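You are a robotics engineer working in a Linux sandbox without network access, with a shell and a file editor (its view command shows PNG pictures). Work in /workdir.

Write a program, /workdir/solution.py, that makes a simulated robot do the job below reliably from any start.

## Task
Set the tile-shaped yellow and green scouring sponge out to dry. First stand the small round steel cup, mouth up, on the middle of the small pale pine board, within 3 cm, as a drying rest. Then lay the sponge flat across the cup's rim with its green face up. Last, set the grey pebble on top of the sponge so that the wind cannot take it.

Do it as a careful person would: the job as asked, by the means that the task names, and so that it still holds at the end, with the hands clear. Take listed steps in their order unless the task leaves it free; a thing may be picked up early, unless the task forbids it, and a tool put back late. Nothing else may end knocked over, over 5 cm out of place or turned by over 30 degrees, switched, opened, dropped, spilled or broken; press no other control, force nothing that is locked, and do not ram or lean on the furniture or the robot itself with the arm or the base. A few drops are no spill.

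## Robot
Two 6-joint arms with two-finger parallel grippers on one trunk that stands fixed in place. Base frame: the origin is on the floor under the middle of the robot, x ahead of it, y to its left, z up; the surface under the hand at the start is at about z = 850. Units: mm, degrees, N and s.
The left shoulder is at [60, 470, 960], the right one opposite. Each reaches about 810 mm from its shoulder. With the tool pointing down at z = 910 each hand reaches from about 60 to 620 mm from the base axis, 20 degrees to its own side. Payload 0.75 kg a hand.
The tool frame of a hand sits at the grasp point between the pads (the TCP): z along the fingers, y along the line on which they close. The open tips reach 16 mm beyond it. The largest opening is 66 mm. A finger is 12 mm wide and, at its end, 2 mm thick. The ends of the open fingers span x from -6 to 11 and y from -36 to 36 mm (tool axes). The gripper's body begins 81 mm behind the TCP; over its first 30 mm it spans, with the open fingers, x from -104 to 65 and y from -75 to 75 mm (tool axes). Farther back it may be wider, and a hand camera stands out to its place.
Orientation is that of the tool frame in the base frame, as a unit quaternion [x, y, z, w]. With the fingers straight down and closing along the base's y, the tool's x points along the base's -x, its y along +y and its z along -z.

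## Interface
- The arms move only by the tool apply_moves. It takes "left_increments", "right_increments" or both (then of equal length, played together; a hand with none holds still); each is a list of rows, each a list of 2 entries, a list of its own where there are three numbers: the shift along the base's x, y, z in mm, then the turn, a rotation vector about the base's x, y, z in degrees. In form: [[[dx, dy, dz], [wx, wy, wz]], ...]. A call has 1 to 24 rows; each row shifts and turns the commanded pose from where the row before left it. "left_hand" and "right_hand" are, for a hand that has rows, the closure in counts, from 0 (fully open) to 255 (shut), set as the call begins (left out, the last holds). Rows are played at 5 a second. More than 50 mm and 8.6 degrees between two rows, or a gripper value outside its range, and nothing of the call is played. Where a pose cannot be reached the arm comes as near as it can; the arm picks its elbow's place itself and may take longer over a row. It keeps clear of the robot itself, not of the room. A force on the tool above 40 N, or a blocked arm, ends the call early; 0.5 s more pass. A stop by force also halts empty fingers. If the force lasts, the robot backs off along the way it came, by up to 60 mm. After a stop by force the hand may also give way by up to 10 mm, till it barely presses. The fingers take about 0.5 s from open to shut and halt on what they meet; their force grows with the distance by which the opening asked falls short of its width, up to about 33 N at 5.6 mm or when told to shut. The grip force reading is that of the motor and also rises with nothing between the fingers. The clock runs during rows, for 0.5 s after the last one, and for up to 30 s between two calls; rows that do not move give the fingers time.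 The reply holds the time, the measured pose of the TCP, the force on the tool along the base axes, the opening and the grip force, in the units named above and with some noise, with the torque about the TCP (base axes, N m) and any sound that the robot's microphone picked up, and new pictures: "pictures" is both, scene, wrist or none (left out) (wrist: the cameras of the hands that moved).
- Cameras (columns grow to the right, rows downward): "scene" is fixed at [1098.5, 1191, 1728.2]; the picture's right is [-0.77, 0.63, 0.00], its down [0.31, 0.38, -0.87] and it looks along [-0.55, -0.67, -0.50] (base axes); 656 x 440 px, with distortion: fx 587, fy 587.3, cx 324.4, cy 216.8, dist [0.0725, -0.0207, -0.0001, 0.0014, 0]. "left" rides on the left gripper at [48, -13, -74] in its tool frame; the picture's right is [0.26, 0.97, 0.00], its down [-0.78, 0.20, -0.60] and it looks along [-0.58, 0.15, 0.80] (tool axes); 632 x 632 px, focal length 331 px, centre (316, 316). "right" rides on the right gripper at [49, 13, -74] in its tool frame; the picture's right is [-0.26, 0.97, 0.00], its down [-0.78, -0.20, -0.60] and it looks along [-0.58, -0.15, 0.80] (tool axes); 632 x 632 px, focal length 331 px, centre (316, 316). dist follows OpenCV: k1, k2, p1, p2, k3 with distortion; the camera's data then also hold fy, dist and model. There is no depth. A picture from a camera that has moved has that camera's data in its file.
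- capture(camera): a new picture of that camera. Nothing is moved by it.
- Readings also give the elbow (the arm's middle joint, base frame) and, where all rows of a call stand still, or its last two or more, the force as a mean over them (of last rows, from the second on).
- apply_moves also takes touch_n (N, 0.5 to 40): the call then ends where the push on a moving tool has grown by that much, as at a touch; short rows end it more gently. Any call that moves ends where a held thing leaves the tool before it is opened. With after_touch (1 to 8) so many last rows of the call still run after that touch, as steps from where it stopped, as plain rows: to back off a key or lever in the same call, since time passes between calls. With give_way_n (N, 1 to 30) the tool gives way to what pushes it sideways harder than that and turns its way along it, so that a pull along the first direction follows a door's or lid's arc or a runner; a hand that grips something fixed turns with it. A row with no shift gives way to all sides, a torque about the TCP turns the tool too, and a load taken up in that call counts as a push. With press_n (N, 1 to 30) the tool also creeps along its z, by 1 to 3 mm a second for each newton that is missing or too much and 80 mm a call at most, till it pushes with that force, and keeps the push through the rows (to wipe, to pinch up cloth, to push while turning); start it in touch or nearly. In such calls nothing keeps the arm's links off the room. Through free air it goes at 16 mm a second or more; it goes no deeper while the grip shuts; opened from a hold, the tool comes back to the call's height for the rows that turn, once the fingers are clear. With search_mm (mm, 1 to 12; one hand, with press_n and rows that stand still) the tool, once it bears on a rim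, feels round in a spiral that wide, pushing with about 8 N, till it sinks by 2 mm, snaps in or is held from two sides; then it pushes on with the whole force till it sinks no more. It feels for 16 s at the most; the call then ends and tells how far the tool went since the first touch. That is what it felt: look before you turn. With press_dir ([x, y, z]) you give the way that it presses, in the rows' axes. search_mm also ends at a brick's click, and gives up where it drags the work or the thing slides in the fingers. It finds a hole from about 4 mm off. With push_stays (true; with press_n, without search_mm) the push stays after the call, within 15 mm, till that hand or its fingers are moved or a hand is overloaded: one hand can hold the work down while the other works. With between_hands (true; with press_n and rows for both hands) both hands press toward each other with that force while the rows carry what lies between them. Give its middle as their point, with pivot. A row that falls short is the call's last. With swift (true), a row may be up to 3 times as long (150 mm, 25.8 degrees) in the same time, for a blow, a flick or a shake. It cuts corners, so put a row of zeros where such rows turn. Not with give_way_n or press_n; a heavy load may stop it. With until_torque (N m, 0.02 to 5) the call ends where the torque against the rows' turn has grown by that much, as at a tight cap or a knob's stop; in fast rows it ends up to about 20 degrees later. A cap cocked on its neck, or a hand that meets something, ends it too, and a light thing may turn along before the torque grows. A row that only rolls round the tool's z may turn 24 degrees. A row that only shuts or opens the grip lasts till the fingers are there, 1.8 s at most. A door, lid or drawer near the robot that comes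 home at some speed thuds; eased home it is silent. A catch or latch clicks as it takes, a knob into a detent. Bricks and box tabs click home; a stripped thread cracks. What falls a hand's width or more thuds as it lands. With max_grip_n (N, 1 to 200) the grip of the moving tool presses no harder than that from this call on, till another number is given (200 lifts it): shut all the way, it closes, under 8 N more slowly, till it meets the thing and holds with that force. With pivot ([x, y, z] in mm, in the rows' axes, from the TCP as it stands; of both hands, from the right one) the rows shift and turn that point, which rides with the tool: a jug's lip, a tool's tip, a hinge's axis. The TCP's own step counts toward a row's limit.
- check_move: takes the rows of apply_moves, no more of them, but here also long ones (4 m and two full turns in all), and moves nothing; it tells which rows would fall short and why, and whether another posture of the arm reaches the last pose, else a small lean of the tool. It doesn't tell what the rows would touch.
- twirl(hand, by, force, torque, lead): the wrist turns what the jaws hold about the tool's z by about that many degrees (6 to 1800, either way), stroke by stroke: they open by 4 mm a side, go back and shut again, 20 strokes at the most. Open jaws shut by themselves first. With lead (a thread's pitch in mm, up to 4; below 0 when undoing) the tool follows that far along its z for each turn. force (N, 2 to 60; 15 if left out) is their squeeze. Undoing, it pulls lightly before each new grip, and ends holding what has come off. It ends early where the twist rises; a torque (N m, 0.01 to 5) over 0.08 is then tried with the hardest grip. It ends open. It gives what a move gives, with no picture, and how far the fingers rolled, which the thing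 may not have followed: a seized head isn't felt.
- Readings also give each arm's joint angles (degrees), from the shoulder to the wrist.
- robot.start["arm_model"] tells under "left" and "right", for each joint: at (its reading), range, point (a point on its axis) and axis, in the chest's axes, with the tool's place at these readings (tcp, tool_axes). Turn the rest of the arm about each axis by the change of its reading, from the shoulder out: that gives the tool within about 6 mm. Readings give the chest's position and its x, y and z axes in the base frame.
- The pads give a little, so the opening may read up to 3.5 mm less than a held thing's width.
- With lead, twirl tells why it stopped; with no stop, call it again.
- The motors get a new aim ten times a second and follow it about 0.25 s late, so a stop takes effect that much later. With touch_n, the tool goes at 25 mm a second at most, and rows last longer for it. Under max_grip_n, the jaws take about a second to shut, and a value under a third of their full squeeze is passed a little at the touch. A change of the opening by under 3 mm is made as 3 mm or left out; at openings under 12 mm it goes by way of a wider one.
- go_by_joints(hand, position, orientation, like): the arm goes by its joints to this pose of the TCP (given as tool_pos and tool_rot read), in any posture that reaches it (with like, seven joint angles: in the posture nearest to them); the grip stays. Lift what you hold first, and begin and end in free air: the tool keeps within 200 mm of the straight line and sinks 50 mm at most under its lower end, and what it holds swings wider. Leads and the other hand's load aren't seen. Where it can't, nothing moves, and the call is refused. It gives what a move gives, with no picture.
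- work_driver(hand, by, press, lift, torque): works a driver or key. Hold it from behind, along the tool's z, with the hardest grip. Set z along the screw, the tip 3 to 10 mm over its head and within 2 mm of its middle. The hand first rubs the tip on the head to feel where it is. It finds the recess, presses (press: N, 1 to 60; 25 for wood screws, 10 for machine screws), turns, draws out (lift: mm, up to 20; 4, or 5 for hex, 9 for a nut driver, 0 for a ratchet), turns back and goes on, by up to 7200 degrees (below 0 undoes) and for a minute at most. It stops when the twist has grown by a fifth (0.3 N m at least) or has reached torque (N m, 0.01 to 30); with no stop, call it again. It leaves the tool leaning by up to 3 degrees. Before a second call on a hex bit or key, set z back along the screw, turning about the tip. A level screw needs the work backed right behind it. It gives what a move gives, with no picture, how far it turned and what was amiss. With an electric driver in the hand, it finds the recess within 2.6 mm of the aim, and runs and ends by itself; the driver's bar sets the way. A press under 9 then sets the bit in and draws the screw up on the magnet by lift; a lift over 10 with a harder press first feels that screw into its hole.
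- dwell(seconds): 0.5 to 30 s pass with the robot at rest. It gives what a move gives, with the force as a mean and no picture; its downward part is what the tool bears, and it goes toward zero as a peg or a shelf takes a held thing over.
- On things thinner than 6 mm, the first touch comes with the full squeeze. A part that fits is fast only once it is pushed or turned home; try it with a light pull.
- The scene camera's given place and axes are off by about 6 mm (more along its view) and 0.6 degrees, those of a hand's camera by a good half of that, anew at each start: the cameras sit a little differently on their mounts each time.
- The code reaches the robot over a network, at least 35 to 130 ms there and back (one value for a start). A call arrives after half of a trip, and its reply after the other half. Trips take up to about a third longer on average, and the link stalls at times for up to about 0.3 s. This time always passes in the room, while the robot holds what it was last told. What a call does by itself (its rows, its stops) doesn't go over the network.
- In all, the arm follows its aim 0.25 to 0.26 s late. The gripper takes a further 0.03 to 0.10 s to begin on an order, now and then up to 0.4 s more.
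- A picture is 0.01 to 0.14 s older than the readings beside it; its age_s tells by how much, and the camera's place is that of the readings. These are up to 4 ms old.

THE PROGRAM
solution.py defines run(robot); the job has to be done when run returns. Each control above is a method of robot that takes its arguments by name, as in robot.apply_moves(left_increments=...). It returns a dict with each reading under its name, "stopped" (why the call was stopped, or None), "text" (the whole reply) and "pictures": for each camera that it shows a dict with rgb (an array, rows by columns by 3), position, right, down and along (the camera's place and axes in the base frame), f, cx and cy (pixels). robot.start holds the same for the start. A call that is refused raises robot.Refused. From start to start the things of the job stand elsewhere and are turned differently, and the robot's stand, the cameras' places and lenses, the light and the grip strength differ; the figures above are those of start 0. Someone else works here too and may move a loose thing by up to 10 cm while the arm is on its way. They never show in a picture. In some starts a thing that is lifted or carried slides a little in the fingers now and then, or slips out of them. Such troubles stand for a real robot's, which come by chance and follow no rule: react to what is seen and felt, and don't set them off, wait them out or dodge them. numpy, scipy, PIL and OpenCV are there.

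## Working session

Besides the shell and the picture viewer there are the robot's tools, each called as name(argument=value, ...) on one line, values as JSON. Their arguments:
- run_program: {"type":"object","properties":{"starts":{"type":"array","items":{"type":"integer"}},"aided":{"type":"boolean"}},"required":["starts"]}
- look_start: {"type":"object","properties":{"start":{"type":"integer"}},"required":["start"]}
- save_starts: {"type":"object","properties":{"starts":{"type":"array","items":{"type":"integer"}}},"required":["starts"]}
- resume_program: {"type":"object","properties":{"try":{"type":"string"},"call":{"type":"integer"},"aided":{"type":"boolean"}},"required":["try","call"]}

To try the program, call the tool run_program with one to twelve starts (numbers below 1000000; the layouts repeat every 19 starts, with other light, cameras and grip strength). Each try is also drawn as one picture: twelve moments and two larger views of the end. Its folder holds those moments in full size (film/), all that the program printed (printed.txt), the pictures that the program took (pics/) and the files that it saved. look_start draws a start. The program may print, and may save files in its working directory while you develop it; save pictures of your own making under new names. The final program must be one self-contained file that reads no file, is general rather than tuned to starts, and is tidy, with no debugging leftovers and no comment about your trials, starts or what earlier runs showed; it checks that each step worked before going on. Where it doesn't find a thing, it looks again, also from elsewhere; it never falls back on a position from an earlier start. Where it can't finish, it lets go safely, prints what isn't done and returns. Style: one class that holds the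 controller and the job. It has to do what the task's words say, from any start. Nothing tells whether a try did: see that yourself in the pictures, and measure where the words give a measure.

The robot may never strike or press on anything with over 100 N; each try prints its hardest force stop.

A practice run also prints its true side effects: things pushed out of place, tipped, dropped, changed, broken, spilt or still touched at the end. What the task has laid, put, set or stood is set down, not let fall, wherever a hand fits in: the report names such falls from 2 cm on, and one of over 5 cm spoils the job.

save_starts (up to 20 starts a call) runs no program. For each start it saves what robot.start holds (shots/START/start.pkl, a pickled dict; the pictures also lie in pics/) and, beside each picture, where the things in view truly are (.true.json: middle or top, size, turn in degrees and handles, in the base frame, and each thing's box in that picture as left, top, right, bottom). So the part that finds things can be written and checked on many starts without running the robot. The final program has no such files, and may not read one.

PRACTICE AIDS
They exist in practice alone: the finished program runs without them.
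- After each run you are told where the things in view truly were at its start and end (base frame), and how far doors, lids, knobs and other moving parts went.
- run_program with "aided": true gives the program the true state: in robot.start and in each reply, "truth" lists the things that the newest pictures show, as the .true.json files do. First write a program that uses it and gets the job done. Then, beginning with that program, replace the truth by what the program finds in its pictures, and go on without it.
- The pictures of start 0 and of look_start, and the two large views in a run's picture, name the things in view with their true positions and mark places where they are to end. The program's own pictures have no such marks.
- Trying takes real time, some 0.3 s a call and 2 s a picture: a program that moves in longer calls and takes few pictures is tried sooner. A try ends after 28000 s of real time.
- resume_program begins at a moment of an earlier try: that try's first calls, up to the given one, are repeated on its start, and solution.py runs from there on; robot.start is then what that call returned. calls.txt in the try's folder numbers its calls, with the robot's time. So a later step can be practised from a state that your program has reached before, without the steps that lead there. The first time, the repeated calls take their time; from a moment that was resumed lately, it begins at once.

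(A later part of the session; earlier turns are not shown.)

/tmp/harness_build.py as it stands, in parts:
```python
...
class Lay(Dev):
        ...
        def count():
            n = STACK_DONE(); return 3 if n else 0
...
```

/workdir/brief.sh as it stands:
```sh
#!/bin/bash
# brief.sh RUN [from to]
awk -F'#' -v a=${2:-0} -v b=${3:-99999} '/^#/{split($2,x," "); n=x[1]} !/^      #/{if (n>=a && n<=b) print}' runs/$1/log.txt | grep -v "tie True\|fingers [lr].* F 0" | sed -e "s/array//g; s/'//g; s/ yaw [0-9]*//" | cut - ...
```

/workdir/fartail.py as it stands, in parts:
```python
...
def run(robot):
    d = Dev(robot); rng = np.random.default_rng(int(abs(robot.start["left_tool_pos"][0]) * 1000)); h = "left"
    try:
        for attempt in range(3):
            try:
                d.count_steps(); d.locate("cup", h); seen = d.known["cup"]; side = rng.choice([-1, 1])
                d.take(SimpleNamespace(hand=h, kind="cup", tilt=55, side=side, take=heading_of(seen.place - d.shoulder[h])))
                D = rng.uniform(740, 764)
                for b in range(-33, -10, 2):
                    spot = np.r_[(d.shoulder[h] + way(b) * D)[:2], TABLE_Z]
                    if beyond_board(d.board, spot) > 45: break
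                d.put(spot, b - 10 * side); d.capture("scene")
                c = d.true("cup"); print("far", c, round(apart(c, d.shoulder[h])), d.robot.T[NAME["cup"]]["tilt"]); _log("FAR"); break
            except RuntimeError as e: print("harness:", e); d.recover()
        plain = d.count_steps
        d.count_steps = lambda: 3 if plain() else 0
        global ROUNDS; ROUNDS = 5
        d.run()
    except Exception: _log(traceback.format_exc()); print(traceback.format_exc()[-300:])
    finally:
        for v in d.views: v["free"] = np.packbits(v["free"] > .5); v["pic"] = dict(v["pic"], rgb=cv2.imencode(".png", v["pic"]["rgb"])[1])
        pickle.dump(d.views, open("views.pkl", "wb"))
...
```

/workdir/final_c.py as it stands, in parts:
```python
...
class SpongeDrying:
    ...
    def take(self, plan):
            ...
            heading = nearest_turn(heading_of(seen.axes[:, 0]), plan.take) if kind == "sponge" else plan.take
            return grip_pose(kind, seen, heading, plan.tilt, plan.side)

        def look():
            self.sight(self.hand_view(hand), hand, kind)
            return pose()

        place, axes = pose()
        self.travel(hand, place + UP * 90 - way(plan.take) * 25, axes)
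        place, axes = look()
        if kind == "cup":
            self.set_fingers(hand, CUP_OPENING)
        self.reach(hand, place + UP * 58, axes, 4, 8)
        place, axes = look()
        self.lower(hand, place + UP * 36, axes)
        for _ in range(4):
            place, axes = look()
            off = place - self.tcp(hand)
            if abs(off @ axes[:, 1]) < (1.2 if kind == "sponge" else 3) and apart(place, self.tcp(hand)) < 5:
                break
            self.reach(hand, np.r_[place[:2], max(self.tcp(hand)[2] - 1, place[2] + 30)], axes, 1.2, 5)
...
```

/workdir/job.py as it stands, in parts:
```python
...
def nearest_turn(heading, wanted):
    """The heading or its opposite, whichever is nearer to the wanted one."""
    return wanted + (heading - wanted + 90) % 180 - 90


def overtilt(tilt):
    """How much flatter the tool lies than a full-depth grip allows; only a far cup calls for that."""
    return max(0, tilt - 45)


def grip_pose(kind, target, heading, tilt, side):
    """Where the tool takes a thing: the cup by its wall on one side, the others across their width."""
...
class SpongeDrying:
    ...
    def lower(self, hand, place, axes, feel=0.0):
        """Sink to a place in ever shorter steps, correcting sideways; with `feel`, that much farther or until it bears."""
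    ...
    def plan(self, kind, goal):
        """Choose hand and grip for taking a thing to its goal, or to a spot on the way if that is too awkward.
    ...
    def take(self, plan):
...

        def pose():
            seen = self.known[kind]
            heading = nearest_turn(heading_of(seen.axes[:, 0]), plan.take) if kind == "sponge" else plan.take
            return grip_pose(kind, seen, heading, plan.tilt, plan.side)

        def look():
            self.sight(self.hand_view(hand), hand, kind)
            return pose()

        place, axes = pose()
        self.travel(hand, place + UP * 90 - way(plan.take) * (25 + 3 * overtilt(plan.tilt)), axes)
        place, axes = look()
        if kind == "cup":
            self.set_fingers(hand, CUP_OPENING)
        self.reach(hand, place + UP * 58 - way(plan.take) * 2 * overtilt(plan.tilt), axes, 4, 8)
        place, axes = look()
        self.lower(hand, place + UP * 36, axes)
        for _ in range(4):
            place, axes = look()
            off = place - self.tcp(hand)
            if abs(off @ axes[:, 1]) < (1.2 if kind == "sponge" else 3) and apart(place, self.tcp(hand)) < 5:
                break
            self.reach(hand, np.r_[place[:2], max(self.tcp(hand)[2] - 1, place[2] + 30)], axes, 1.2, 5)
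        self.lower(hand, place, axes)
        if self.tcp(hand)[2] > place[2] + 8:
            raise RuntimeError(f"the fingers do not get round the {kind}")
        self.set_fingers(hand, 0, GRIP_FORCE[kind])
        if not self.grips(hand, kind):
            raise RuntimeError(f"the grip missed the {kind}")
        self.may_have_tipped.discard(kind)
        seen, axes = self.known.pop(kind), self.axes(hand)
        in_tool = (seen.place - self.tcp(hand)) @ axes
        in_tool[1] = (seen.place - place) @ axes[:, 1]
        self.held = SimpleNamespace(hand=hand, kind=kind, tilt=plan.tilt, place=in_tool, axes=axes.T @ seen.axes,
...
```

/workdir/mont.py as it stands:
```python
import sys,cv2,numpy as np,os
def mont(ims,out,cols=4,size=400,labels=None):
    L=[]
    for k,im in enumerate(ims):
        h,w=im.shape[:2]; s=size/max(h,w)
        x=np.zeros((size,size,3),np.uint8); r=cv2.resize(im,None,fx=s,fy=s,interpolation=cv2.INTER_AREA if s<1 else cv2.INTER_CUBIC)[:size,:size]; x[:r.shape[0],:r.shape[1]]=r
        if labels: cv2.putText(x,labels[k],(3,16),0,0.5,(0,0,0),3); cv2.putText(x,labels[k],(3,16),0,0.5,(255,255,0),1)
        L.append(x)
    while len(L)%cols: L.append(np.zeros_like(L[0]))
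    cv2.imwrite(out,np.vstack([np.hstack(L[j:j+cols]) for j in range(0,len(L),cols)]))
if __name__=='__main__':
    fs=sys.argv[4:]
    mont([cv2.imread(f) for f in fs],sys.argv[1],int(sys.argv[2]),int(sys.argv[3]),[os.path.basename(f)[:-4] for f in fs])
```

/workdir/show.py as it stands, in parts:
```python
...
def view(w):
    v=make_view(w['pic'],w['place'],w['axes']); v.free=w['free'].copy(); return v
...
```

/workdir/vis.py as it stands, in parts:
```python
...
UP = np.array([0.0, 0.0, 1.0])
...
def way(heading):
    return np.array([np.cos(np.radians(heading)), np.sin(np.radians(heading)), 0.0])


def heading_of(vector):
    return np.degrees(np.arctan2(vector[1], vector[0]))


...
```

```bash
cd /workdir && W=160 ./brief.sh 046_start401 0 75 | cut -c1-200 | tail -32; python show.py 046_start401 0 75 310
```

```text
#4 STEPS 0 board [ 460.  -107.5  865. ] {cup: ([606., 113., 881.]), sponge: ([ 352., -295.,  880.]), pebble: ([428., 242., 868.])} shift [0. 0. 0.] cup-board No
   TRUE cup-board [149.  226.   15.5] sponge-cup [-257.  -412.    -0.5] pebble-sponge [ 75.  542.  -12.5]
#7 search cup [599.5 108.4 878. ] sc 0.89 slant 4.9 -true [ 2.5 -0.6 -2.5]
#10 follow cup [586.9  95.4 882.2] sc 0.74 slant 3.2 -true [-10.1 -13.6   1.7]
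   true {cup: ([597. , 109. , 880.5]), sponge: ([ 340., -303.,  880.]), pebble: ([415. , 239. , 867.5])} [0, None, 0] tcp [562.1 161.5 967.4]
#15 follow cup [570.7 105.2 890.9] sc 0.65 slant 4.9 -true [-26.3  -3.8  10.4]
#19 lowered, over goal [-0.3 -0.2  0.3]
#20 follow cup [588.4  97.3 882.4] sc 0.85 slant 2.2 -true [ -8.6 -11.7   1.9]
#23 follow cup [585.5 100.6 883.4] sc 0.71 slant 2.2 -true [-11.5  -8.4   2.9]
#28 lowered, over goal [-1.2  0.1  0.5]
#30 fingers left 8.5 F 20.8
   true {cup: ([590. , 114. , 883.5]), sponge: ([ 340., -303.,  880.]), pebble: ([415. , 239. , 867.5])} [6, None, 0] tcp [599.  129.  883.6]
#46 lowered, over goal [-7.7  0.2 23.7]
   true {cup: ([704. ,  63. , 902.5]), sponge: ([ 340., -303.,  880.]), pebble: ([415. , 239. , 867.5])} [21, None, 0] tcp [706.6  84.6 904.9]
   true {cup: ([697. ,  67. , 896.5]), sponge: ([ 340., -303.,  880.]), pebble: ([415. , 239. , 867.5])} [40, None, 0] tcp [706.6  89.5 886.7]
FAR
#57 STEPS 0 board [ 460.  -107.5  865. ] {sponge: ([ 352., -295.,  880.]), pebble: ([426., 240., 868.]), cup: ([656.,  95., 881.])} shift [0. 0. 0.] cup-board N
   TRUE cup-board [248.  191.   28.5] sponge-cup [-356.  -377.   -13.5] pebble-sponge [ 75.  542.  -12.5]
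#57 t=72.0 PLAN {cost: 7.7, kind: cup, hand: left, tilt: 45, side: 1, take: -12.2, put: -35.3, spot: None}
#59 search cup NONE
#64 search cup NONE
#66 search cup NONE
#69 search cup NONE
#74 search cup NONE
```

View /workdir/pics/a.png

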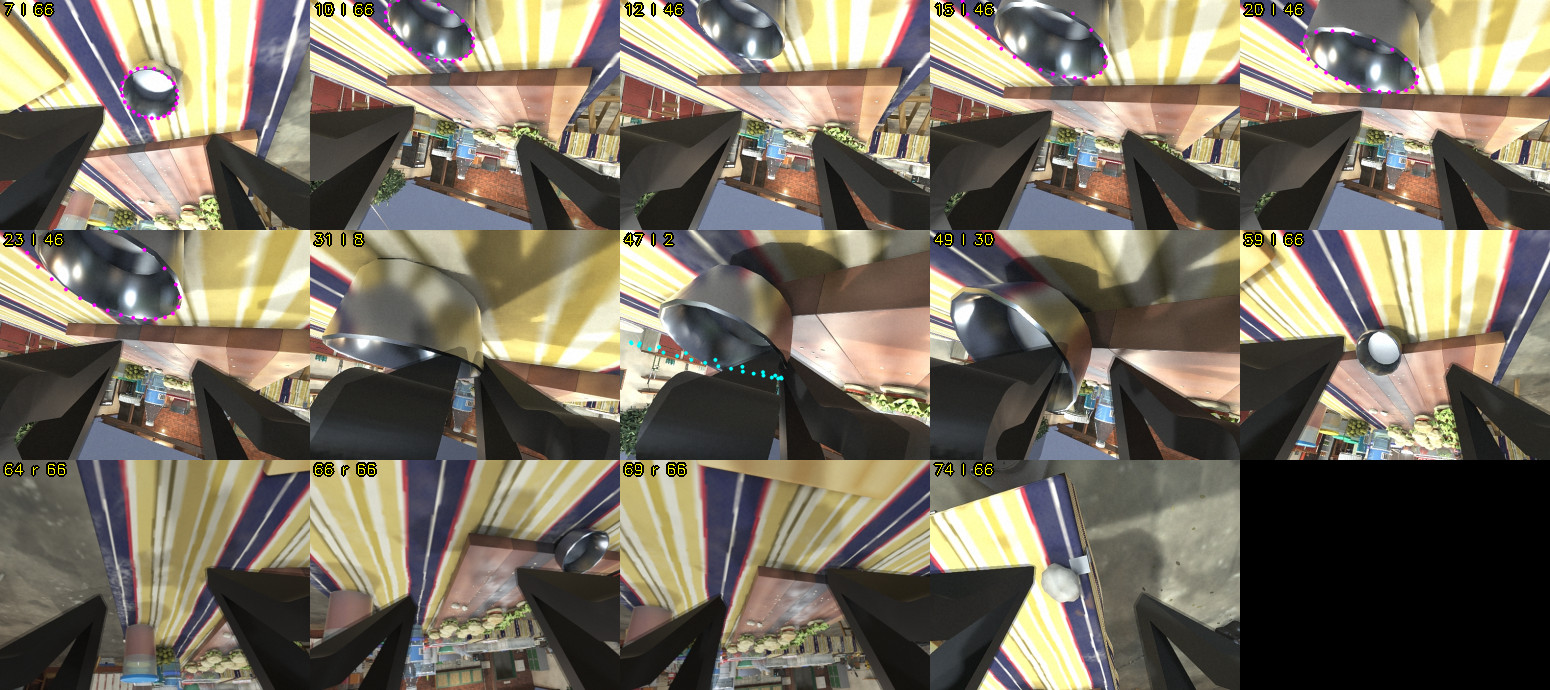

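```bash
cd /workdir && for r in 417 400 415; do echo == $r; W=140 ./brief.sh 046_start$r | grep -v "TRUE\|STEPS" | sed -e 's/sponge: .*pebble: [^}]*//' | awk '/FAR/,0' | head -22; done; grep -B5 TEXT runs/046_start408/log.txt | cut -c1-140 | head -8
```

```text
== 417
FAR
#62 t=75.7 PLAN {cost: 37.4, kind: cup, hand: left, tilt: 50, side: -1, take: -52.0, put: -72.9, spot: None}
#64 search cup [675.2  66.1 884. ] sc 0.90 slant 1.7 -true [-5.8 -7.9  3.5]
#64 t=85.0 PLAN {cost: 30.1, kind: cup, hand: left, tilt: 50, side: -1, take: -53.1, put: -74.1, spot: None}
#66 follow cup [680.1  68.3 880.8] sc 0.86 slant 1.0 -true [-0.9 -5.7  0.3]
   true {cup: ([681. ,  74. , 880.5]), } [0, None, 0] tcp [620.1  82.3 969.2
#70 follow cup [682.2  68.4 878.4] sc 0.88 slant 0.7 -true [ 1.2 -5.6 -2.1]
#74 lowered, over goal [-4.   2.  -2.9]
#75 follow cup [681.8  69.1 877.6] sc 0.86 slant 1.6 -true [ 0.8 -4.9 -2.9]
#86 lowered, over goal [0.4 1.5 0.9]
#88 fingers left 8.6 F 22.8
   true {cup: ([674. ,  78. , 886.5]), } [13, None, 0] tcp [653.   55.6 874.
#105 lowered, over goal [0.3 0.5 4.1]
   true {cup: ([469. , -90. , 906.5]), } [25, None, 0] tcp [439.9 -95.2 898.
   true {cup: ([467. , -92. , 896.5]), } [1, None, 0] tcp [439.6 -92.6 893.9
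#118 follow cup [468.5 -80.4 891.7] sc 0.93 slant 2.0 -true [ 2.5  8.6 -3.8]
== 400
FAR
#62 t=82.8 PLAN {cost: 46.8, kind: cup, hand: left, tilt: 55, side: 1, take: -10.3, put: -26.3, spot: None}
#65 search cup [706.6  99.1 882.6] sc 0.94 slant 1.5 -true [-0.4  2.1  2.1]
#65 t=93.3 PLAN {cost: 42.9, kind: cup, hand: left, tilt: 50, side: 1, take: -10.1, put: -26.1, spot: None}
#67 follow cup [710.4 100.9 876.4] sc 0.92 slant 1.3 -true [ 3.4  3.9 -4.1]
   true {cup: ([707. ,  97. , 880.5]), } [0, None, 0] tcp [668.1 137.7 961.4
#71 follow cup [706.6 102.8 880.6] sc 0.82 slant 1.5 -true [-0.4  5.8  0.1]
#75 lowered, over goal [-3.7  3.  -3. ]
#76 follow cup [706.3 103.3 881. ] sc 0.86 slant 1.0 -true [-0.7  6.3  0.5]
#86 lowered, over goal [-2.2 -1.2  2.1]
#88 fingers left 6.2 F 26.8
   true {cup: ([699. ,  99. , 889.5]), } [18, None, 0] tcp [703.7 132.2 880.
#102 lowered, over goal [ 1. -0.  6.]
   true {cup: ([548. , -29. , 907.5]), } [26, None, 0] tcp [557.    2.7 901.
   true {cup: ([554. , -31. , 895.5]), } [0, None, 0] tcp [556.9   2.5 902.9
#113 follow cup [549.9 -27.1 894. ] sc 0.99 slant 0.8 -true [-2.1  1.9 -1.5]
== 415
FAR
#69 t=84.1 PLAN {cost: 32.6, kind: cup, hand: left, tilt: 50, side: 1, take: -15.3, put: -28.3, spot: None}
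#72 search cup [676.7  60.7 888.5] sc 0.89 slant 2.2 -true [-0.3  8.7  8. ]
#72 t=94.8 PLAN {cost: 39.2, kind: cup, hand: left, tilt: 50, side: 1, take: -13.3, put: -26.1, spot: None}
#74 follow cup [665.   63.8 897.8] sc 0.57 slant 5.1 -true [-12.   11.8  17.3]
   true {cup: ([677. ,  52. , 880.5]), } [0, None, 0] tcp [649.9 105.3 983.2
#78 follow cup [661.9  61.9 895.7] sc 0.68 slant 4.8 -true [-15.1   9.9  15.2]
#81 lowered, over goal [-1.1 -1.3 -2.5]
#82 follow cup [679.9  60.  882.5] sc 0.96 slant 1.3 -true [2.9 8.  2. ]
#88 follow cup [681.9  59.4 880.2] sc 0.94 slant 0.9 -true [ 4.9  7.4 -0.3]
#93 lowered, over goal [-1.  -0.2  0.4]
#95 fingers left 3.7 F 26.9
   true {cup: ([673. ,  58. , 885.5]), } [10, None, 0] tcp [684.5  90.8 879.
#108 lowered, over goal [1.8 0.4 4.6]
   true {cup: ([528. , -21. , 902.5]), } [14, None, 0] tcp [545.   10.1 899.
   true {cup: ([531. , -23. , 895.5]), } [0, None, 0] tcp [544.1  11.4 898.1
#120 follow cup [535.2 -15.9 892.4] sc 0.94 slant 1.2 -true [ 5.2  5.1 -3.1]
      #47 l by [-0.1 -1.2 -7.4] at [666.5  37.3 883.5] lag [ 2.5 -0.9  8.6] w 10.0 reach 588 F 26
      #48 l by [ 1.   0.8 -5.8] at [667.3  36.5 883.3] lag [2.7 0.8 3. ] w 10.0 reach 588 F 10
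      #49 l by [ 1.1  0.8 -4. ] at [667.3  36.  883. ] lag [ 3.7  2.1 -0.7] w 10.0 reach 587 F 23
      #50 l by [ 1.2  1.2 -4. ] at [667.7  35.6 882.4] lag [ 4.5  3.7 -4.1] w 10.0 reach 588 F 35
      #51 l by [ 1.2  1.2 -4. ] at [668.5  34.7 882.2] lag [ 4.9  5.8 -7.9] w 10.0 reach 590 F 36
   TEXT 03, 0.0001, 1.0]] | stops so far: 1, the hardest at 40 N | stopped in row 2 (left hand): the force on the tool passed its limit at 4
```

```bash
cd /workdir && python - <<'E'
j=open('job.py').read()
def rep(s,a,b):
    assert s.count(a)==1,a
    return s.replace(a,b)
j=rep(j,"way(plan.take) * (25 + 3 * overtilt(plan.tilt)), axes)","way(plan.take) * 25, axes)")
j=rep(j,"place + UP * 58 - way(plan.take) * 2 * overtilt(plan.tilt), axes, 4, 8)","place + UP * 58, axes, 4, 8)")
j=rep(j,'''        def pose():
            seen = self.known[kind]
            heading = nearest_turn(heading_of(seen.axes[:, 0]), plan.take) if kind == "sponge" else plan.take
            return grip_pose(kind, seen, heading, plan.tilt, plan.side)
''','''        def pose(back=3 * overtilt(plan.tilt)):
            """The grip's pose; for a look with the tool lying flat, drawn back to keep the thing in view."""
            seen = self.known[kind]
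            heading = nearest_turn(heading_of(seen.axes[:, 0]), plan.take) if kind == "sponge" else plan.take
            place, axes = grip_pose(kind, seen, heading, plan.tilt, plan.side)
            return place - way(heading) * back, axes
''')
j=rep(j,'''axes, 1.2, 5)
        self.lower(hand, place, axes)
''','''axes, 1.2, 5)
        place, axes = pose(back=0)
        self.lower(hand, place, axes)
''')
open('job.py','w').write(j)
f=open('fartail.py').read().replace("range(-33, -10, 2)","range(-39, -10, 2)").replace("uniform(740, 764)","uniform(748, 768)").replace("ROUNDS = 5","ROUNDS = 3")
open('fartail.py','w').write(f)
E
cat vis.py job.py devtail.py fartail.py > solution.py
```

```text
(no output)
```

run_program(starts=[420,436,421,423,425,426,429,433], aided=true)

```text
start 420: the program ran to its end; ended at 215 s after 174 calls; force stops 0; side effects: none; picture: runs/047_start420/film.png
truly, at the start (base frame, mm): pastry ring middle [597.0, 109.0, 865.0], turned -150.0 degrees; pine board middle [448.0, -117.0, 857.0], turned -81.0 degrees; scouring sponge middle [340.0, -303.0, 865.0]; cloth weight middle [415.0, 239.0, 867.0], turned 23.0 degrees
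truly, at the end (base frame, mm): pastry ring middle [451.0, -122.0, 880.0], turned 170.0 degrees; pine board middle [448.0, -117.0, 857.0], turned -81.0 degrees; scouring sponge middle [340.0, -303.0, 865.0]; cloth weight middle [415.0, 239.0, 867.0], turned 23.0 degrees
far [643.    4.  880.5] 746 0
Done: the cup stands on the board, the sponge lies across it and the pebble on top.

start 436: the program ran to its end; ended at 148 s after 108 calls; force stops 0; side effects: none; picture: runs/047_start436/film.png
truly, at the start (base frame, mm): pastry ring middle [655.0, 116.0, 865.0], turned 104.0 degrees; pine board middle [476.0, -87.0, 857.0], turned -67.0 degrees; scouring sponge middle [345.0, -328.0, 865.0]; cloth weight middle [327.0, 179.0, 867.0], turned 16.0 degrees
truly, at the end (base frame, mm): pastry ring middle [473.0, -81.0, 880.0], turned 70.0 degrees; pine board middle [476.0, -87.0, 857.0], turned -67.0 degrees; scouring sponge middle [345.0, -328.0, 865.0]; cloth weight middle [327.0, 179.0, 867.0], turned 16.0 degrees
far [634.   15.  880.5] 732 0
Done: the cup stands on the board, the sponge lies across it and the pebble on top.

start 421: the program ran to its end; ended at 169 s after 147 calls; force stops 0; side effects: none; picture: runs/047_start421/film.png
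truly, at the start (base frame, mm): pastry ring middle [487.0, 180.0, 865.0], turned -21.0 degrees; pine board middle [478.0, -82.0, 857.0], turned 25.0 degrees; scouring sponge middle [509.0, -337.0, 865.0]; cloth weight middle [381.0, 165.0, 867.0], turned 31.0 degrees
truly, at the end (base frame, mm): pastry ring middle [483.0, -92.0, 880.0], turned 30.0 degrees; pine board middle [478.0, -82.0, 857.0], turned 25.0 degrees; scouring sponge middle [509.0, -337.0, 865.0]; cloth weight middle [381.0, 165.0, 867.0], turned 31.0 degrees
far [631.  -14.  880.5] 749 0
Done: the cup stands on the board, the sponge lies across it and the pebble on top.

start 423: the program ran to its end; ended at 441 s after 350 calls; force stops 4, the hardest at 40 N; side effects: none; picture: runs/047_start423/film.png
truly, at the start (base frame, mm): pastry ring middle [580.0, 144.0, 865.0], turned -35.0 degrees; pine board middle [396.0, -77.0, 857.0], turned -161.0 degrees; scouring sponge middle [377.0, -293.0, 865.0]; cloth weight middle [481.0, 155.0, 867.0], turned 143.0 degrees
truly, at the end (base frame, mm): pastry ring middle [399.0, -83.0, 880.0], turned -11.0 degrees; pine board middle [396.0, -77.0, 857.0], turned -161.0 degrees; scouring sponge middle [377.0, -293.0, 865.0]; cloth weight middle [478.0, 158.0, 867.0], turned 141.0 degrees
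harness: the cup slipped out of the fingers
harness: the left hand was stopped in row 2 (left hand): the force on the tool passed its limit at 40 N (the readings are from after the stop) (hand on the other arm); the commanded pose is now the measured one
While clearing up: the left hand was stopped in row 3 (left hand): the force on the tool passed its limit at 40 N (the readings are from after the stop); the commanded pose is now the measured one
While clearing up: the left hand was stopped in row 3 (left hand): the force on the tool passed its limit at 40 N (the readings are from after the stop) (hand on the other arm); the commanded pose is now the measured one
far [649.    2.  880.5] 752 0
Mishap: the right hand was stopped in row 2 (right hand): the force on the tool passed its limit at 40 N (the readings are from after the stop); the commanded pose is now the measured one
Done: the cup stands on the board, the sponge lies across it and the pebble on top.

start 425: the program ran to its end; ended at 169 s after 117 calls; force stops 3, the hardest at 40 N; side effects: none; picture: runs/047_start425/film.png
truly, at the start (base frame, mm): pastry ring middle [541.0, 185.0, 865.0], turned -172.0 degrees; pine board middle [447.0, -107.0, 857.0], turned 79.0 degrees; scouring sponge middle [375.0, -289.0, 865.0]; cloth weight middle [351.0, 132.0, 867.0], turned 75.0 degrees
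truly, at the end (base frame, mm): pastry ring middle [535.0, 179.0, 865.0], turned -153.0 degrees; pine board middle [447.0, -107.0, 857.0], turned 79.0 degrees; scouring sponge middle [375.0, -289.0, 865.0]; cloth weight middle [351.0, 132.0, 867.0], turned 75.0 degrees
harness: the left hand was stopped in row 3 (left hand): the force on the tool passed its limit at 40 N (the readings are from after the stop); the commanded pose is now the measured one
While clearing up: the left hand was stopped in row 4 (left hand): the force on the tool passed its limit at 40 N (the readings are from after the stop); the commanded pose is now the measured one
While clearing up: the left hand was stopped in row 4 (left hand): the force on the tool passed its limit at 40 N (the readings are from after the stop); the commanded pose is now the measured one
harness: the left hand does not get where it is sent
harness: the left hand does not get where it is sent
Mishap: the left hand does not get where it is sent
Mishap: the left hand does not get where it is sent
Mishap: the left hand does not get where it is sent
Not done: the cup does not stand on the board's middle; the sponge does not lie across the cup; the pebble does not lie on the sponge

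start 426: the program ran to its end; ended at 262 s after 185 calls; force stops 0; side effects: none; picture: runs/047_start426/film.png
truly, at the start (base frame, mm): pastry ring middle [495.0, 188.0, 865.0], turned -17.0 degrees; pine board middle [438.0, -95.0, 857.0], turned 110.0 degrees; scouring sponge middle [341.0, -327.0, 865.0]; cloth weight middle [340.0, 181.0, 867.0], turned -111.0 degrees
truly, at the end (base frame, mm): pastry ring middle [609.0, -4.0, 865.0], turned -34.0 degrees; pine board middle [438.0, -95.0, 857.0], turned 110.0 degrees; scouring sponge middle [341.0, -327.0, 865.0]; cloth weight middle [340.0, 181.0, 867.0], turned -111.0 degrees
harness: the cup is no longer where it was
harness: the left hand does not get where it is sent
far [609.   -4.  880.5] 725 0
Mishap: the left hand does not get where it is sent
Mishap: the left hand does not get where it is sent
Mishap: the left hand does not get where it is sent
Not done: the cup does not stand on the board's middle; the sponge does not lie across the cup; the pebble does not lie on the sponge

start 429: the program ran to its end; ended at 178 s after 126 calls; force stops 0; side effects: none; picture: runs/047_start429/film.png
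truly, at the start (base frame, mm): pastry ring middle [539.0, 247.0, 865.0], turned -161.0 degrees; pine board middle [433.0, -62.0, 857.0], turned 0.0 degrees; scouring sponge middle [566.0, -279.0, 865.0]; cloth weight middle [392.0, 250.0, 867.0], turned 91.0 degrees
truly, at the end (base frame, mm): pastry ring middle [439.0, -58.0, 880.0], turned 104.0 degrees; pine board middle [433.0, -62.0, 857.0], turned 0.0 degrees; scouring sponge middle [566.0, -279.0, 865.0]; cloth weight middle [392.0, 250.0, 867.0], turned 91.0 degrees
far [641.    2.  880.5] 746 0
Done: the cup stands on the board, the sponge lies across it and the pebble on top.

start 433: the program ran to its end; ended at 153 s after 119 calls; force stops 0; side effects: none; picture: runs/047_start433/film.png
truly, at the start (base frame, mm): pastry ring middle [579.0, 121.0, 865.0], turned 48.0 degrees; pine board middle [448.0, -82.0, 857.0], turned 85.0 degrees; scouring sponge middle [577.0, -297.0, 865.0]; cloth weight middle [460.0, 176.0, 867.0], turned -84.0 degrees
truly, at the end (base frame, mm): pastry ring middle [453.0, -95.0, 880.0], turned 92.0 degrees; pine board middle [448.0, -82.0, 857.0], turned 85.0 degrees; scouring sponge middle [577.0, -297.0, 865.0]; cloth weight middle [460.0, 176.0, 867.0], turned -84.0 degrees
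far [636.   -6.  880.5] 747 0
Done: the cup stands on the board, the sponge lies across it and the pebble on top.
```

```bash
cd /workdir && echo == 426; awk '/FAR/,0' runs/047_start426/log.txt | grep -v "true\|TRUE\|tie" | cut -c1-165 | head -36; echo == 425; grep -v "   true\|TRUE\|tie" runs/047_start425/log.txt | cut -c1-165 | sed -n '20,90p'
```

```text
== 426
FAR
      #144 l by [-4.4  2.9 15.4] at [633.9  33.2 950.6] lag [-9.1 -6.6 31.1] w 30.4 reach 586 F 29
      #146 l by [-313.9  686.8  134.4] at [ 325.9  715.6 1123.5] lag [-15.   -2.2  -7.4] w 30.4 reach 511 F 18
   TEXT 0]]
      #147 l by [ -5.9   4.4 -53.5] at [ 323.9  719.8 1079. ] lag [-17.9  -2.7  -7.5] w 30.4 reach 485 F 10
#148 fingers left 66.0 F 0.1
#149 STEPS 0 board [415.  -82.5 865. ] {'sponge': array([ 318., -318.,  880.]), 'pebble': array([312., 203., 868.]), 'cup': array([591.,  10., 881.])} shift [0. 0. 0
#149 t=187.2 PLAN {'cost': 7.0, 'kind': 'cup', 'hand': 'left', 'tilt': 45, 'side': 1, 'take': -20.9, 'put': -37.3, 'spot': None}
   TEXT 0]]
      #150 l by [ 205.1 -656.8  -73.5] at [ 480.4  182.4 1014.4] lag [-5.2 -7.2 -3.6] w 66.0 reach 485 F 17
   TEXT 0]]
      #151 l by [  48.3 -118.8  -10.1] at [ 506.   124.  1008.7] lag [-7.  -7.3 -2.9] w 66.0 reach 523 F 21
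   TEXT 0]]
      #152 l by [ 22.7 -60.4  -4.4] at [ 518.3   88.6 1005.8] lag [-6.7 -5.5 -2.4] w 66.0 reach 548 F 24
   TEXT 0]]
      #153 l by [ 10.4 -25.  -16.5] at [528.7  73.4 991.9] lag [-9.7 -8.2 -0.4] w 66.0 reach 558 F 23
      #155 l by [-208.7  646.6   93.1] at [ 332.1  715.3 1090.2] lag [-21.8  -3.5  -5.6] w 66.0 reach 497 F 18
      #156 l by [-12.1   4.7 -20.2] at [ 324.1  723.3 1061.8] lag [-25.9  -6.8   2.6] w 66.0 reach 479 F 18
#157 t=205.4 PLAN {'cost': 29.5, 'kind': 'cup', 'hand': 'left', 'tilt': 50, 'side': 1, 'take': -19.4, 'put': -35.0, 'spot': None}
   TEXT 0]]
      #158 l by [ 271.4 -672.9  -66. ] at [ 443.6  397.7 1041. ] lag [-14.6  -5.5  -8.4] w 66.0 reach 396 F 7
   TEXT 0]]
      #159 l by [ 151.9 -347.3  -45.2] at [ 446.4  393.6 1036.2] lag [-14.5  -8.1  -4.5] w 66.0 reach 396 F 10
   TEXT 0]]
      #160 l by [ 149.1 -343.2  -40.4] at [ 449.4  387.8 1034.2] lag [-14.7  -8.7  -3.2] w 66.0 reach 396 F 11
#160 TROUBLE RuntimeError: the left hand does not get where it is sent
      #161 l by [-129.4  332.2   50.8] at [ 330.9  714.7 1085.6] lag [-25.6  -3.4  -3.8] w 66.0 reach 496 F 18
      #162 l by [-10.9   5.3 -15.6] at [ 323.7  724.  1062. ] lag [-29.3  -7.4   4.2] w 66.0 reach 480 F 17
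#163 STEPS 0 board [450.3 -86.8 865. ] {'sponge': array([ 353., -323.,  880.]), 'pebble': array([347., 199., 868.]), 'cup': array([626.,   5., 881.])} shift [35.3 -4
#163 t=218.1 PLAN {'cost': 28.5, 'kind': 'cup', 'hand': 'left', 'tilt': 50, 'side': 1, 'take': -19.4, 'put': -35.0, 'spot': None}
   TEXT 0]]
      #164 l by [ 216.2 -648.   -63.6] at [ 496.8  158.2 1011.1] lag [-13.   -9.2  -0.7] w 66.0 reach 480 F 18
      #165 l by [ 43.1 -82.2 -12.7] at [544.8  79.8 996.9] lag [-17.8 -13.    0.8] w 66.0 reach 545 F 24
      #166 l by [ -4.9  -3.8 -13.5] at [543.2  78.4 987.4] lag [-21.1 -15.4  -3.2] w 66.0 reach 541 F 7
#167 t=228.9 PLAN {'cost': 30.0, 'kind': 'cup', 'hand': 'left', 'tilt': 50, 'side': 1, 'take': -19.6, 'put': -35.2, 'spot': None}
   TEXT 0]]
== 425
   TEXT 0]]
      #16 l by [ 26.1   7.3 -19.1] at [485.5 194.2 955.5] lag [ 2.6 -1.7 -0.7] w 45.8 reach 363 F 13
#17 follow cup [559.2 208.  881.5] sc 0.90 slant 0.9 yaw 180 -true [18.2 23.   1. ]
      #18 l by [ 26.3   3.7 -17.7] at [513.5 197.5 938.7] lag [ 0.9 -1.3 -1.7] w 45.8 reach 378 F 9
      #19 l by [ -1.7   0.4 -10.1] at [514.5 198.9 931.1] lag [-1.7 -2.3 -4.2] w 45.8 reach 374 F 6
      #20 l by [-2.7 -1.  -6.7] at [511.8 197.5 925. ] lag [-1.7 -1.9 -4.8] w 45.8 reach 372 F 6
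      #21 l by [ 0.   0.4 -4. ] at [511.3 197.6 921.6] lag [-1.2 -1.7 -5.4] w 45.8 reach 371 F 5
      #22 l by [ 0.5  0.3 -4. ] at [511.  196.6 916.9] lag [-0.4 -0.4 -4.7] w 45.8 reach 371 F 7
#22 lowered, over goal [-0.8 -1.3  0.8]
#23 follow cup [549.8 207.5 878.4] sc 0.96 slant 0.7 yaw 180 -true [ 8.8 22.5 -2.1]
      #24 l by [-7.1  1.3  0. ] at [504.2 198.4 908.6] lag [-0.7 -0.8  3.6] w 45.8 reach 366 F 7
      #25 l by [-0.3 -0.5  7.3] at [503.8 199.4 907.7] lag [-0.6 -2.3 11.8] w 45.8 reach 365 F 11
      #26 l by [ 0.1 -1.5  8.2] at [503.7 198.3 912.8] lag [-0.4 -2.7 14.9] w 45.8 reach 365 F 14
#27 follow cup [550.8 208.  878.6] sc 0.99 slant 0.2 yaw 0 -true [ 9.8 23.  -1.9]
      #28 l by [ 26.3 -15.7 -20.5] at [526.6 182.9 906.5] lag [ 3.  -2.9  0.7] w 45.8 reach 387 F 13
      #29 l by [  3.4  -0.3 -12.7] at [529.  182.2 894.1] lag [ 4.  -2.5  0.3] w 45.8 reach 390 F 14
      #30 l by [ 1.   0.4 -7.2] at [530.8 181.8 886.7] lag [ 3.2 -1.7  0.5] w 45.8 reach 390 F 10
      #31 l by [-0.8  0.8 -4. ] at [530.6 181.5 884.8] lag [ 2.5 -0.5 -1.6] w 45.8 reach 391 F 11
      #32 l by [-0.6  1.1 -4. ] at [531.9 183.8 881.4] lag [ 0.6 -1.7 -2.2] w 45.8 reach 391 F 7
      #33 l by [-1.9 -1.2 -3.2] at [531.9 180.8 881.2] lag [-1.3  0.1 -5.2] w 46.2 reach 391 F 8
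      #34 l by [-1.9  1.8 -3. ] at [531.2 180.8 880.7] lag [-2.5  2.  -7.7] w 45.8 reach 389 F 8
      #35 l by [-1.2  1.8 -2.5] at [530.8 181.2 880.5] lag [ -3.3   3.4 -10. ] w 45.8 reach 389 F 8
      #36 l by [-0.8  1.4 -2.3] at [529.9 182.1 880.2] lag [ -3.3   3.9 -12. ] w 45.8 reach 389 F 7
      #37 l by [ 0.1  0.5 -2. ] at [530.  182.4 880.2] lag [ -3.3   4.2 -14. ] w 45.8 reach 389 F 14
      #38 l by [-0.   0.2 -2. ] at [529.7 182.3 880.1] lag [ -3.    4.5 -16. ] w 45.8 reach 389 F 11
      #39 l by [ 0.   0.  10.8] at [527.  184.2 877.1] lag [-0.3  2.6 -2.2] w 45.8 reach 389 F 5
#39 lowered, over goal [-3.   1.6 -1.1]
#41 fingers left 4.5 F 25.4
      #43 l by [ 0.   0.  51.2] at [523.  189.7 903.2] lag [ 3.7 -2.9 22.9] w 1.4 reach 392 F 7
      #44 l by [ 7.   0.6 10.9] at [529.8 189.1 913.9] lag [ 3.9 -1.7 23.1] w 1.4 reach 400 F 7
   TEXT 0]]
      #45 l by [  51.8 -112.6    0.2] at [546.7 161.5 935.3] lag [ 1.1 -4.7  1.8] w 1.4 reach 426 F 15
   TEXT 0]] | stops so far: 1, the hardest at 40 N | stopped in row 3 (left hand): the force on the tool passed its limit at 40 N (the readings are from after the st
#46 TROUBLE RuntimeError: the left hand was stopped in row 3 (left hand): the force on the tool passed its limit at 40 N (the readings are from after the stop); the 
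   TEXT 0]] | stops so far: 2, the hardest at 40 N | stopped in row 4 (left hand): the force on the tool passed its limit at 40 N (the readings are from after the st
      #48 l by [ 0.  0. 44.] at [544.9 154.4 960.5] lag [ 2.   1.3 30.2] w 1.4 reach 444 F 25
      #49 l by [ 2.   1.3 18.2] at [547.  154.7 978.3] lag [ 1.9  2.3 30.6] w 1.4 reach 451 F 16
   TEXT 0]] | stops so far: 3, the hardest at 40 N | stopped in row 4 (left hand): the force on the tool passed its limit at 40 N (the readings are from after the st
      #51 l by [  0.    0.  -47.2] at [529.3 180.  951.1] lag [ -1.1   1.5 -10.4] w 1.4 reach 403 F 4
      #52 l by [ -1.1   1.5 -30.6] at [528.6 182.  919.5] lag [-1.5  1.  -9.4] w 1.4 reach 395 F 5
      #53 l by [ -0.4  -0.5 -16.4] at [528.4 183.  902.2] lag [-1.7 -0.5 -8.6] w 1.4 reach 391 F 7
      #54 l by [-0.2 -1.5 -8.6] at [526.9 182.2 892.2] lag [-0.4 -1.2 -7.2] w 1.4 reach 390 F 6
      #55 l by [ 1.3 -0.7 -4.1] at [528.4 181.1 889.2] lag [-0.6 -0.8 -8.4] w 1.4 reach 390 F 7
      #56 l by [-0.2  0.4 -4. ] at [528.2 180.5 888.4] lag [ -0.6   0.2 -11.6] w 1.4 reach 390 F 9
      #57 l by [ 0.  1. -4.] at [528.9 180.2 887.8] lag [ -1.3   1.5 -15. ] w 1.4 reach 390 F 12
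      #58 l by [0.  0.  6.6] at [528.4 179.9 887.3] lag [-0.8  1.8 -7.9] w 1.4 reach 391 F 4
#58 lowered, over goal [ 0.2 -1.6  4.3]
#60 fingers left 30.4 F 0.2
      #62 l by [ 0.   0.  62.5] at [525.6 183.4 923.7] lag [ 2.  -1.7 18.2] w 30.4 reach 396 F 7
      #63 l by [ 1.7 -2.3  6.2] at [528.2 180.8 931.4] lag [ 1.1 -1.4 16.7] w 30.4 reach 405 F 8
#64 fingers left 65.5 F 0.1
      #66 l by [ 0.  0. 45.] at [529.4 180.6 976.6] lag [-0.1 -1.2 16.5] w 65.5 reach 420 F 10
      #67 l by [-209.4  539.4  108.4] at [ 328.   709.6 1110.4] lag [-8.1  9.2 -8.9] w 65.5 reach 500 F 17
   TEXT 0]] | stops so far: 3, the hardest at 40 N
      #68 l by [ -8.   10.4 -40.4] at [ 327.   712.5 1104.6] lag [ -9.    8.8 -12.8] w 65.5 reach 497 F 8
   TEXT 0]] | stops so far: 3, the hardest at 40 N
      #69 l by [ -7.    7.5 -34.6] at [ 324.1  716.6 1084.2] lag [-9.6  8.5 -9.8] w 65.5 reach 485 F 8
   TEXT 0]] | stops so far: 3, the hardest at 40 N
      #70 l by [ -4.1   3.4 -14.2] at [ 322.7  719.2 1076.9] lag [-10.2   7.5  -9.2] w 65.5 reach 480 F 9
#71 STEPS 0 board [ 445. -105.  865.] {'sponge': array([ 372., -290.,  880.]), 'pebble': array([342., 125., 868.]), 'cup': array([532., 182., 881.])} shift [0. 0. 0.
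   TEXT 0]] | stops so far: 3, the hardest at 40 N
      #72 l by [ 184.2 -521.6  -55.9] at [ 397.3  476.1 1051.1] lag [ 0.  10.5 -9.1] w 65.5 reach 441 F 14
   TEXT 0]] | stops so far: 3, the hardest at 40 N
      #73 l by [ 109.6 -278.5  -30.1] at [ 446.2  348.8 1036.2] lag [ 2.1  8.3 -8.2] w 65.5 reach 485 F 17
   TEXT 0]] | stops so far: 3, the hardest at 40 N
      #74 l by [  60.7 -151.2  -15.2] at [ 479.9  265.1 1025.8] lag [ 2.2  7.7 -6.3] w 65.5 reach 535 F 21
#74 TROUBLE RuntimeError: the left hand does not get where it is sent
   TEXT 0]] | stops so far: 3, the hardest at 40 N
      #75 l by [-159.9  454.9   59.2] at [ 398.6  529.2 1055.9] lag [-10.5  11.   -1.6] w 65.5 reach 456 F 16
   TEXT 0]] | stops so far: 3, the hardest at 40 N
      #76 l by [-78.6 190.8  29.1] at [ 348.6  647.8 1074.7] lag [-8.1  7.9 -2.8] w 65.5 reach 465 F 5
```

```bash
cd /workdir && grep -v "   true\|TRUE\|tie" runs/047_start423/log.txt | grep -n "PLAN\|TROUBLE\|FAR\|fingers\|lying" | cut -c1-170 | head -50; grep -B12 "TROUBLE.*right hand" runs/047_start423/log.txt | grep -v "true" | cut -c1-150;  grep -B9 -m1 "TROUBLE.*left hand" runs/047_start423/log.txt | grep -v "true" | cut -c1-150
```

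```text
12:#11 fingers left 45.9 F 0.0
35:#34 fingers left 2.7 F 28.7
40:#39 TROUBLE RuntimeError: the cup slipped out of the fingers
41:#40 fingers left 30.0 F 0.0
46:#47 fingers left 66.0 F 0.1
49:#50 lying [616.5 -23.  882. ] sc 0.46 mouth 169 (array([-10.5, -19. ,  17. ]), 0)
52:#53 lying [608.5 -25.  882. ] sc 0.39 mouth 173 (array([-18.5, -21. ,  17. ]), 0)
54:#55 lying [638.5 -33.  874. ] sc 0.36 mouth 90 (array([ 11.5, -29. ,   9. ]), 0)
55:   lying -> False
61:#62 fingers left 45.9 F 0.1
82:#83 fingers left 7.5 F 23.3
87:#88 TROUBLE RuntimeError: the left hand was stopped in row 2 (left hand): the force on the tool passed its limit at 40 N (the readings are from after the stop) (hand o
100:#101 fingers left 29.7 F 0.1
103:#105 fingers left 65.7 F 0.0
116:#121 fingers left 45.6 F 0.0
134:#139 fingers left 4.2 F 24.0
152:#158 fingers left 30.0 F 0.0
155:FAR
158:#166 fingers left 66.0 F 0.2
160:#167 t=212.8 PLAN {'cost': 41.6, 'kind': 'cup', 'hand': 'right', 'tilt': 50, 'side': -1, 'take': 18.9, 'put': 70.4, 'spot': None}
163:#169 t=220.7 PLAN {'cost': 170.2, 'kind': 'cup', 'hand': 'left', 'tilt': 55, 'side': -1, 'take': -58.0, 'put': -38.6, 'spot': None}
169:#174 t=234.0 PLAN {'cost': 44.2, 'kind': 'cup', 'hand': 'right', 'tilt': 50, 'side': -1, 'take': 18.4, 'put': 70.8, 'spot': None}
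176:#182 fingers right 45.9 F 0.0
205:#211 fingers right 9.3 F 23.5
208:#214 TROUBLE RuntimeError: the right hand was stopped in row 2 (right hand): the force on the tool passed its limit at 40 N (the readings are from after the stop); th
225:#231 fingers right 30.0 F 0.1
228:#235 fingers right 66.0 F 0.1
233:#240 t=310.9 PLAN {'cost': 49.2, 'kind': 'cup', 'hand': 'right', 'tilt': 55, 'side': -1, 'take': 18.6, 'put': 5.8, 'spot': None}
236:#242 t=318.6 PLAN {'cost': 63.3, 'kind': 'cup', 'hand': 'right', 'tilt': 55, 'side': -1, 'take': 18.9, 'put': 6.0, 'spot': None}
239:#245 fingers right 45.9 F 0.0
272:#278 fingers right 10.5 F 24.4
286:#293 fingers right 30.3 F 0.0
293:#301 fingers right 66.0 F 0.0
295:#302 t=385.2 PLAN {'cost': 0.0, 'kind': 'cup', 'hand': 'right', 'tilt': 20, 'side': -1, 'take': 48.9, 'put': 48.3, 'spot': None}
299:#305 t=393.3 PLAN {'cost': 0.0, 'kind': 'cup', 'hand': 'right', 'tilt': 20, 'side': -1, 'take': 49.7, 'put': 49.0, 'spot': None}
303:#309 fingers right 45.9 F 0.0
320:#326 fingers right 3.0 F 29.0
333:#340 fingers right 30.0 F 0.2
341:#349 fingers right 66.0 F 0.0
      #204 r by [-0.1  0.3 -2.5] at [643.3 -31.8 883. ] lag [-17.8  20.9 -11. ] w 45.9 reach 589 F 10
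      #205 r by [ 0.   0.2 -2. ] at [643.3 -31.7 882.5] lag [-17.7  21.  -12.5] w 45.9 reach 589 F 9
      #206 r by [ 0.1  0.1 -1.5] at [643.6 -31.6 882.8] lag [-18.   20.9 -14.3] w 45.9 reach 589 F 5
      #207 r by [-0.   0.2 -1.8] at [643.5 -31.6 882.8] lag [-17.9  21.1 -16.1] w 45.9 reach 589 F 31
      #208 r by [ 0.   0.1 -1.8] at [643.5 -31.5 882.8] lag [-17.9  21.1 -17.8] w 45.9 reach 589 F 21
      #209 r by [ 0.   0.  11.3] at [641.6 -31.7 882.9] lag [-16.   21.3  -6.7] w 45.9 reach 590 F 34
#209 lowered, over goal [-2.7 -1.   1.9]
#211 fingers right 9.3 F 23.5
#212 tie True [-1.2  3.9  0. ]
      #213 r by [-6.7 -6.7 52. ] at [634.  -37.3 902.5] lag [-15.1  20.3  25.7] w 8.1 reach 590 F 33
   TEXT 0]] | stops so far: 4, the hardest at 40 N | stopped in row 2 (right hand): the force on the tool passed its limit at 40 N (the readings are f
#214 TROUBLE RuntimeError: the right hand was stopped in row 2 (right hand): the force on the tool passed its limit at 40 N (the readings are from aft
      #80 l by [-0.4  0.2 -2.4] at [594.6 -36.2 885.5] lag [  0.8   3.1 -22.2] w 45.9 reach 569 F 9
      #81 l by [ 0.  0. 10.] at [593.9 -34.9 884.7] lag [  1.5   1.8 -11.4] w 45.9 reach 569 F 5
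#81 lowered, over goal [-0.7  0.4  0.9]
#83 fingers left 7.5 F 23.3
      #85 l by [ 0.  0. 52.] at [593.6 -30.  899.3] lag [ 1.8 -3.1 26. ] w 3.9 reach 576 F 9
      #86 l by [ 2.  -2.2 17.3] at [596.1 -32.1 920.8] lag [ 1.3 -3.2 21.8] w 3.9 reach 581 F 22
      #87 l by [19.2 11.6 -4.2] at [608.  -28.8 930.7] lag [8.6 5.1 7.7] w 3.6 reach 583 F 37
   TEXT 0]] | stops so far: 1, the hardest at 40 N | stopped in row 2 (left hand): the force on the tool passed its limit at 40 N (the readings are fr
#88 TROUBLE RuntimeError: the left hand was stopped in row 2 (left hand): the force on the tool passed its limit at 40 N (the readings are from after 
```

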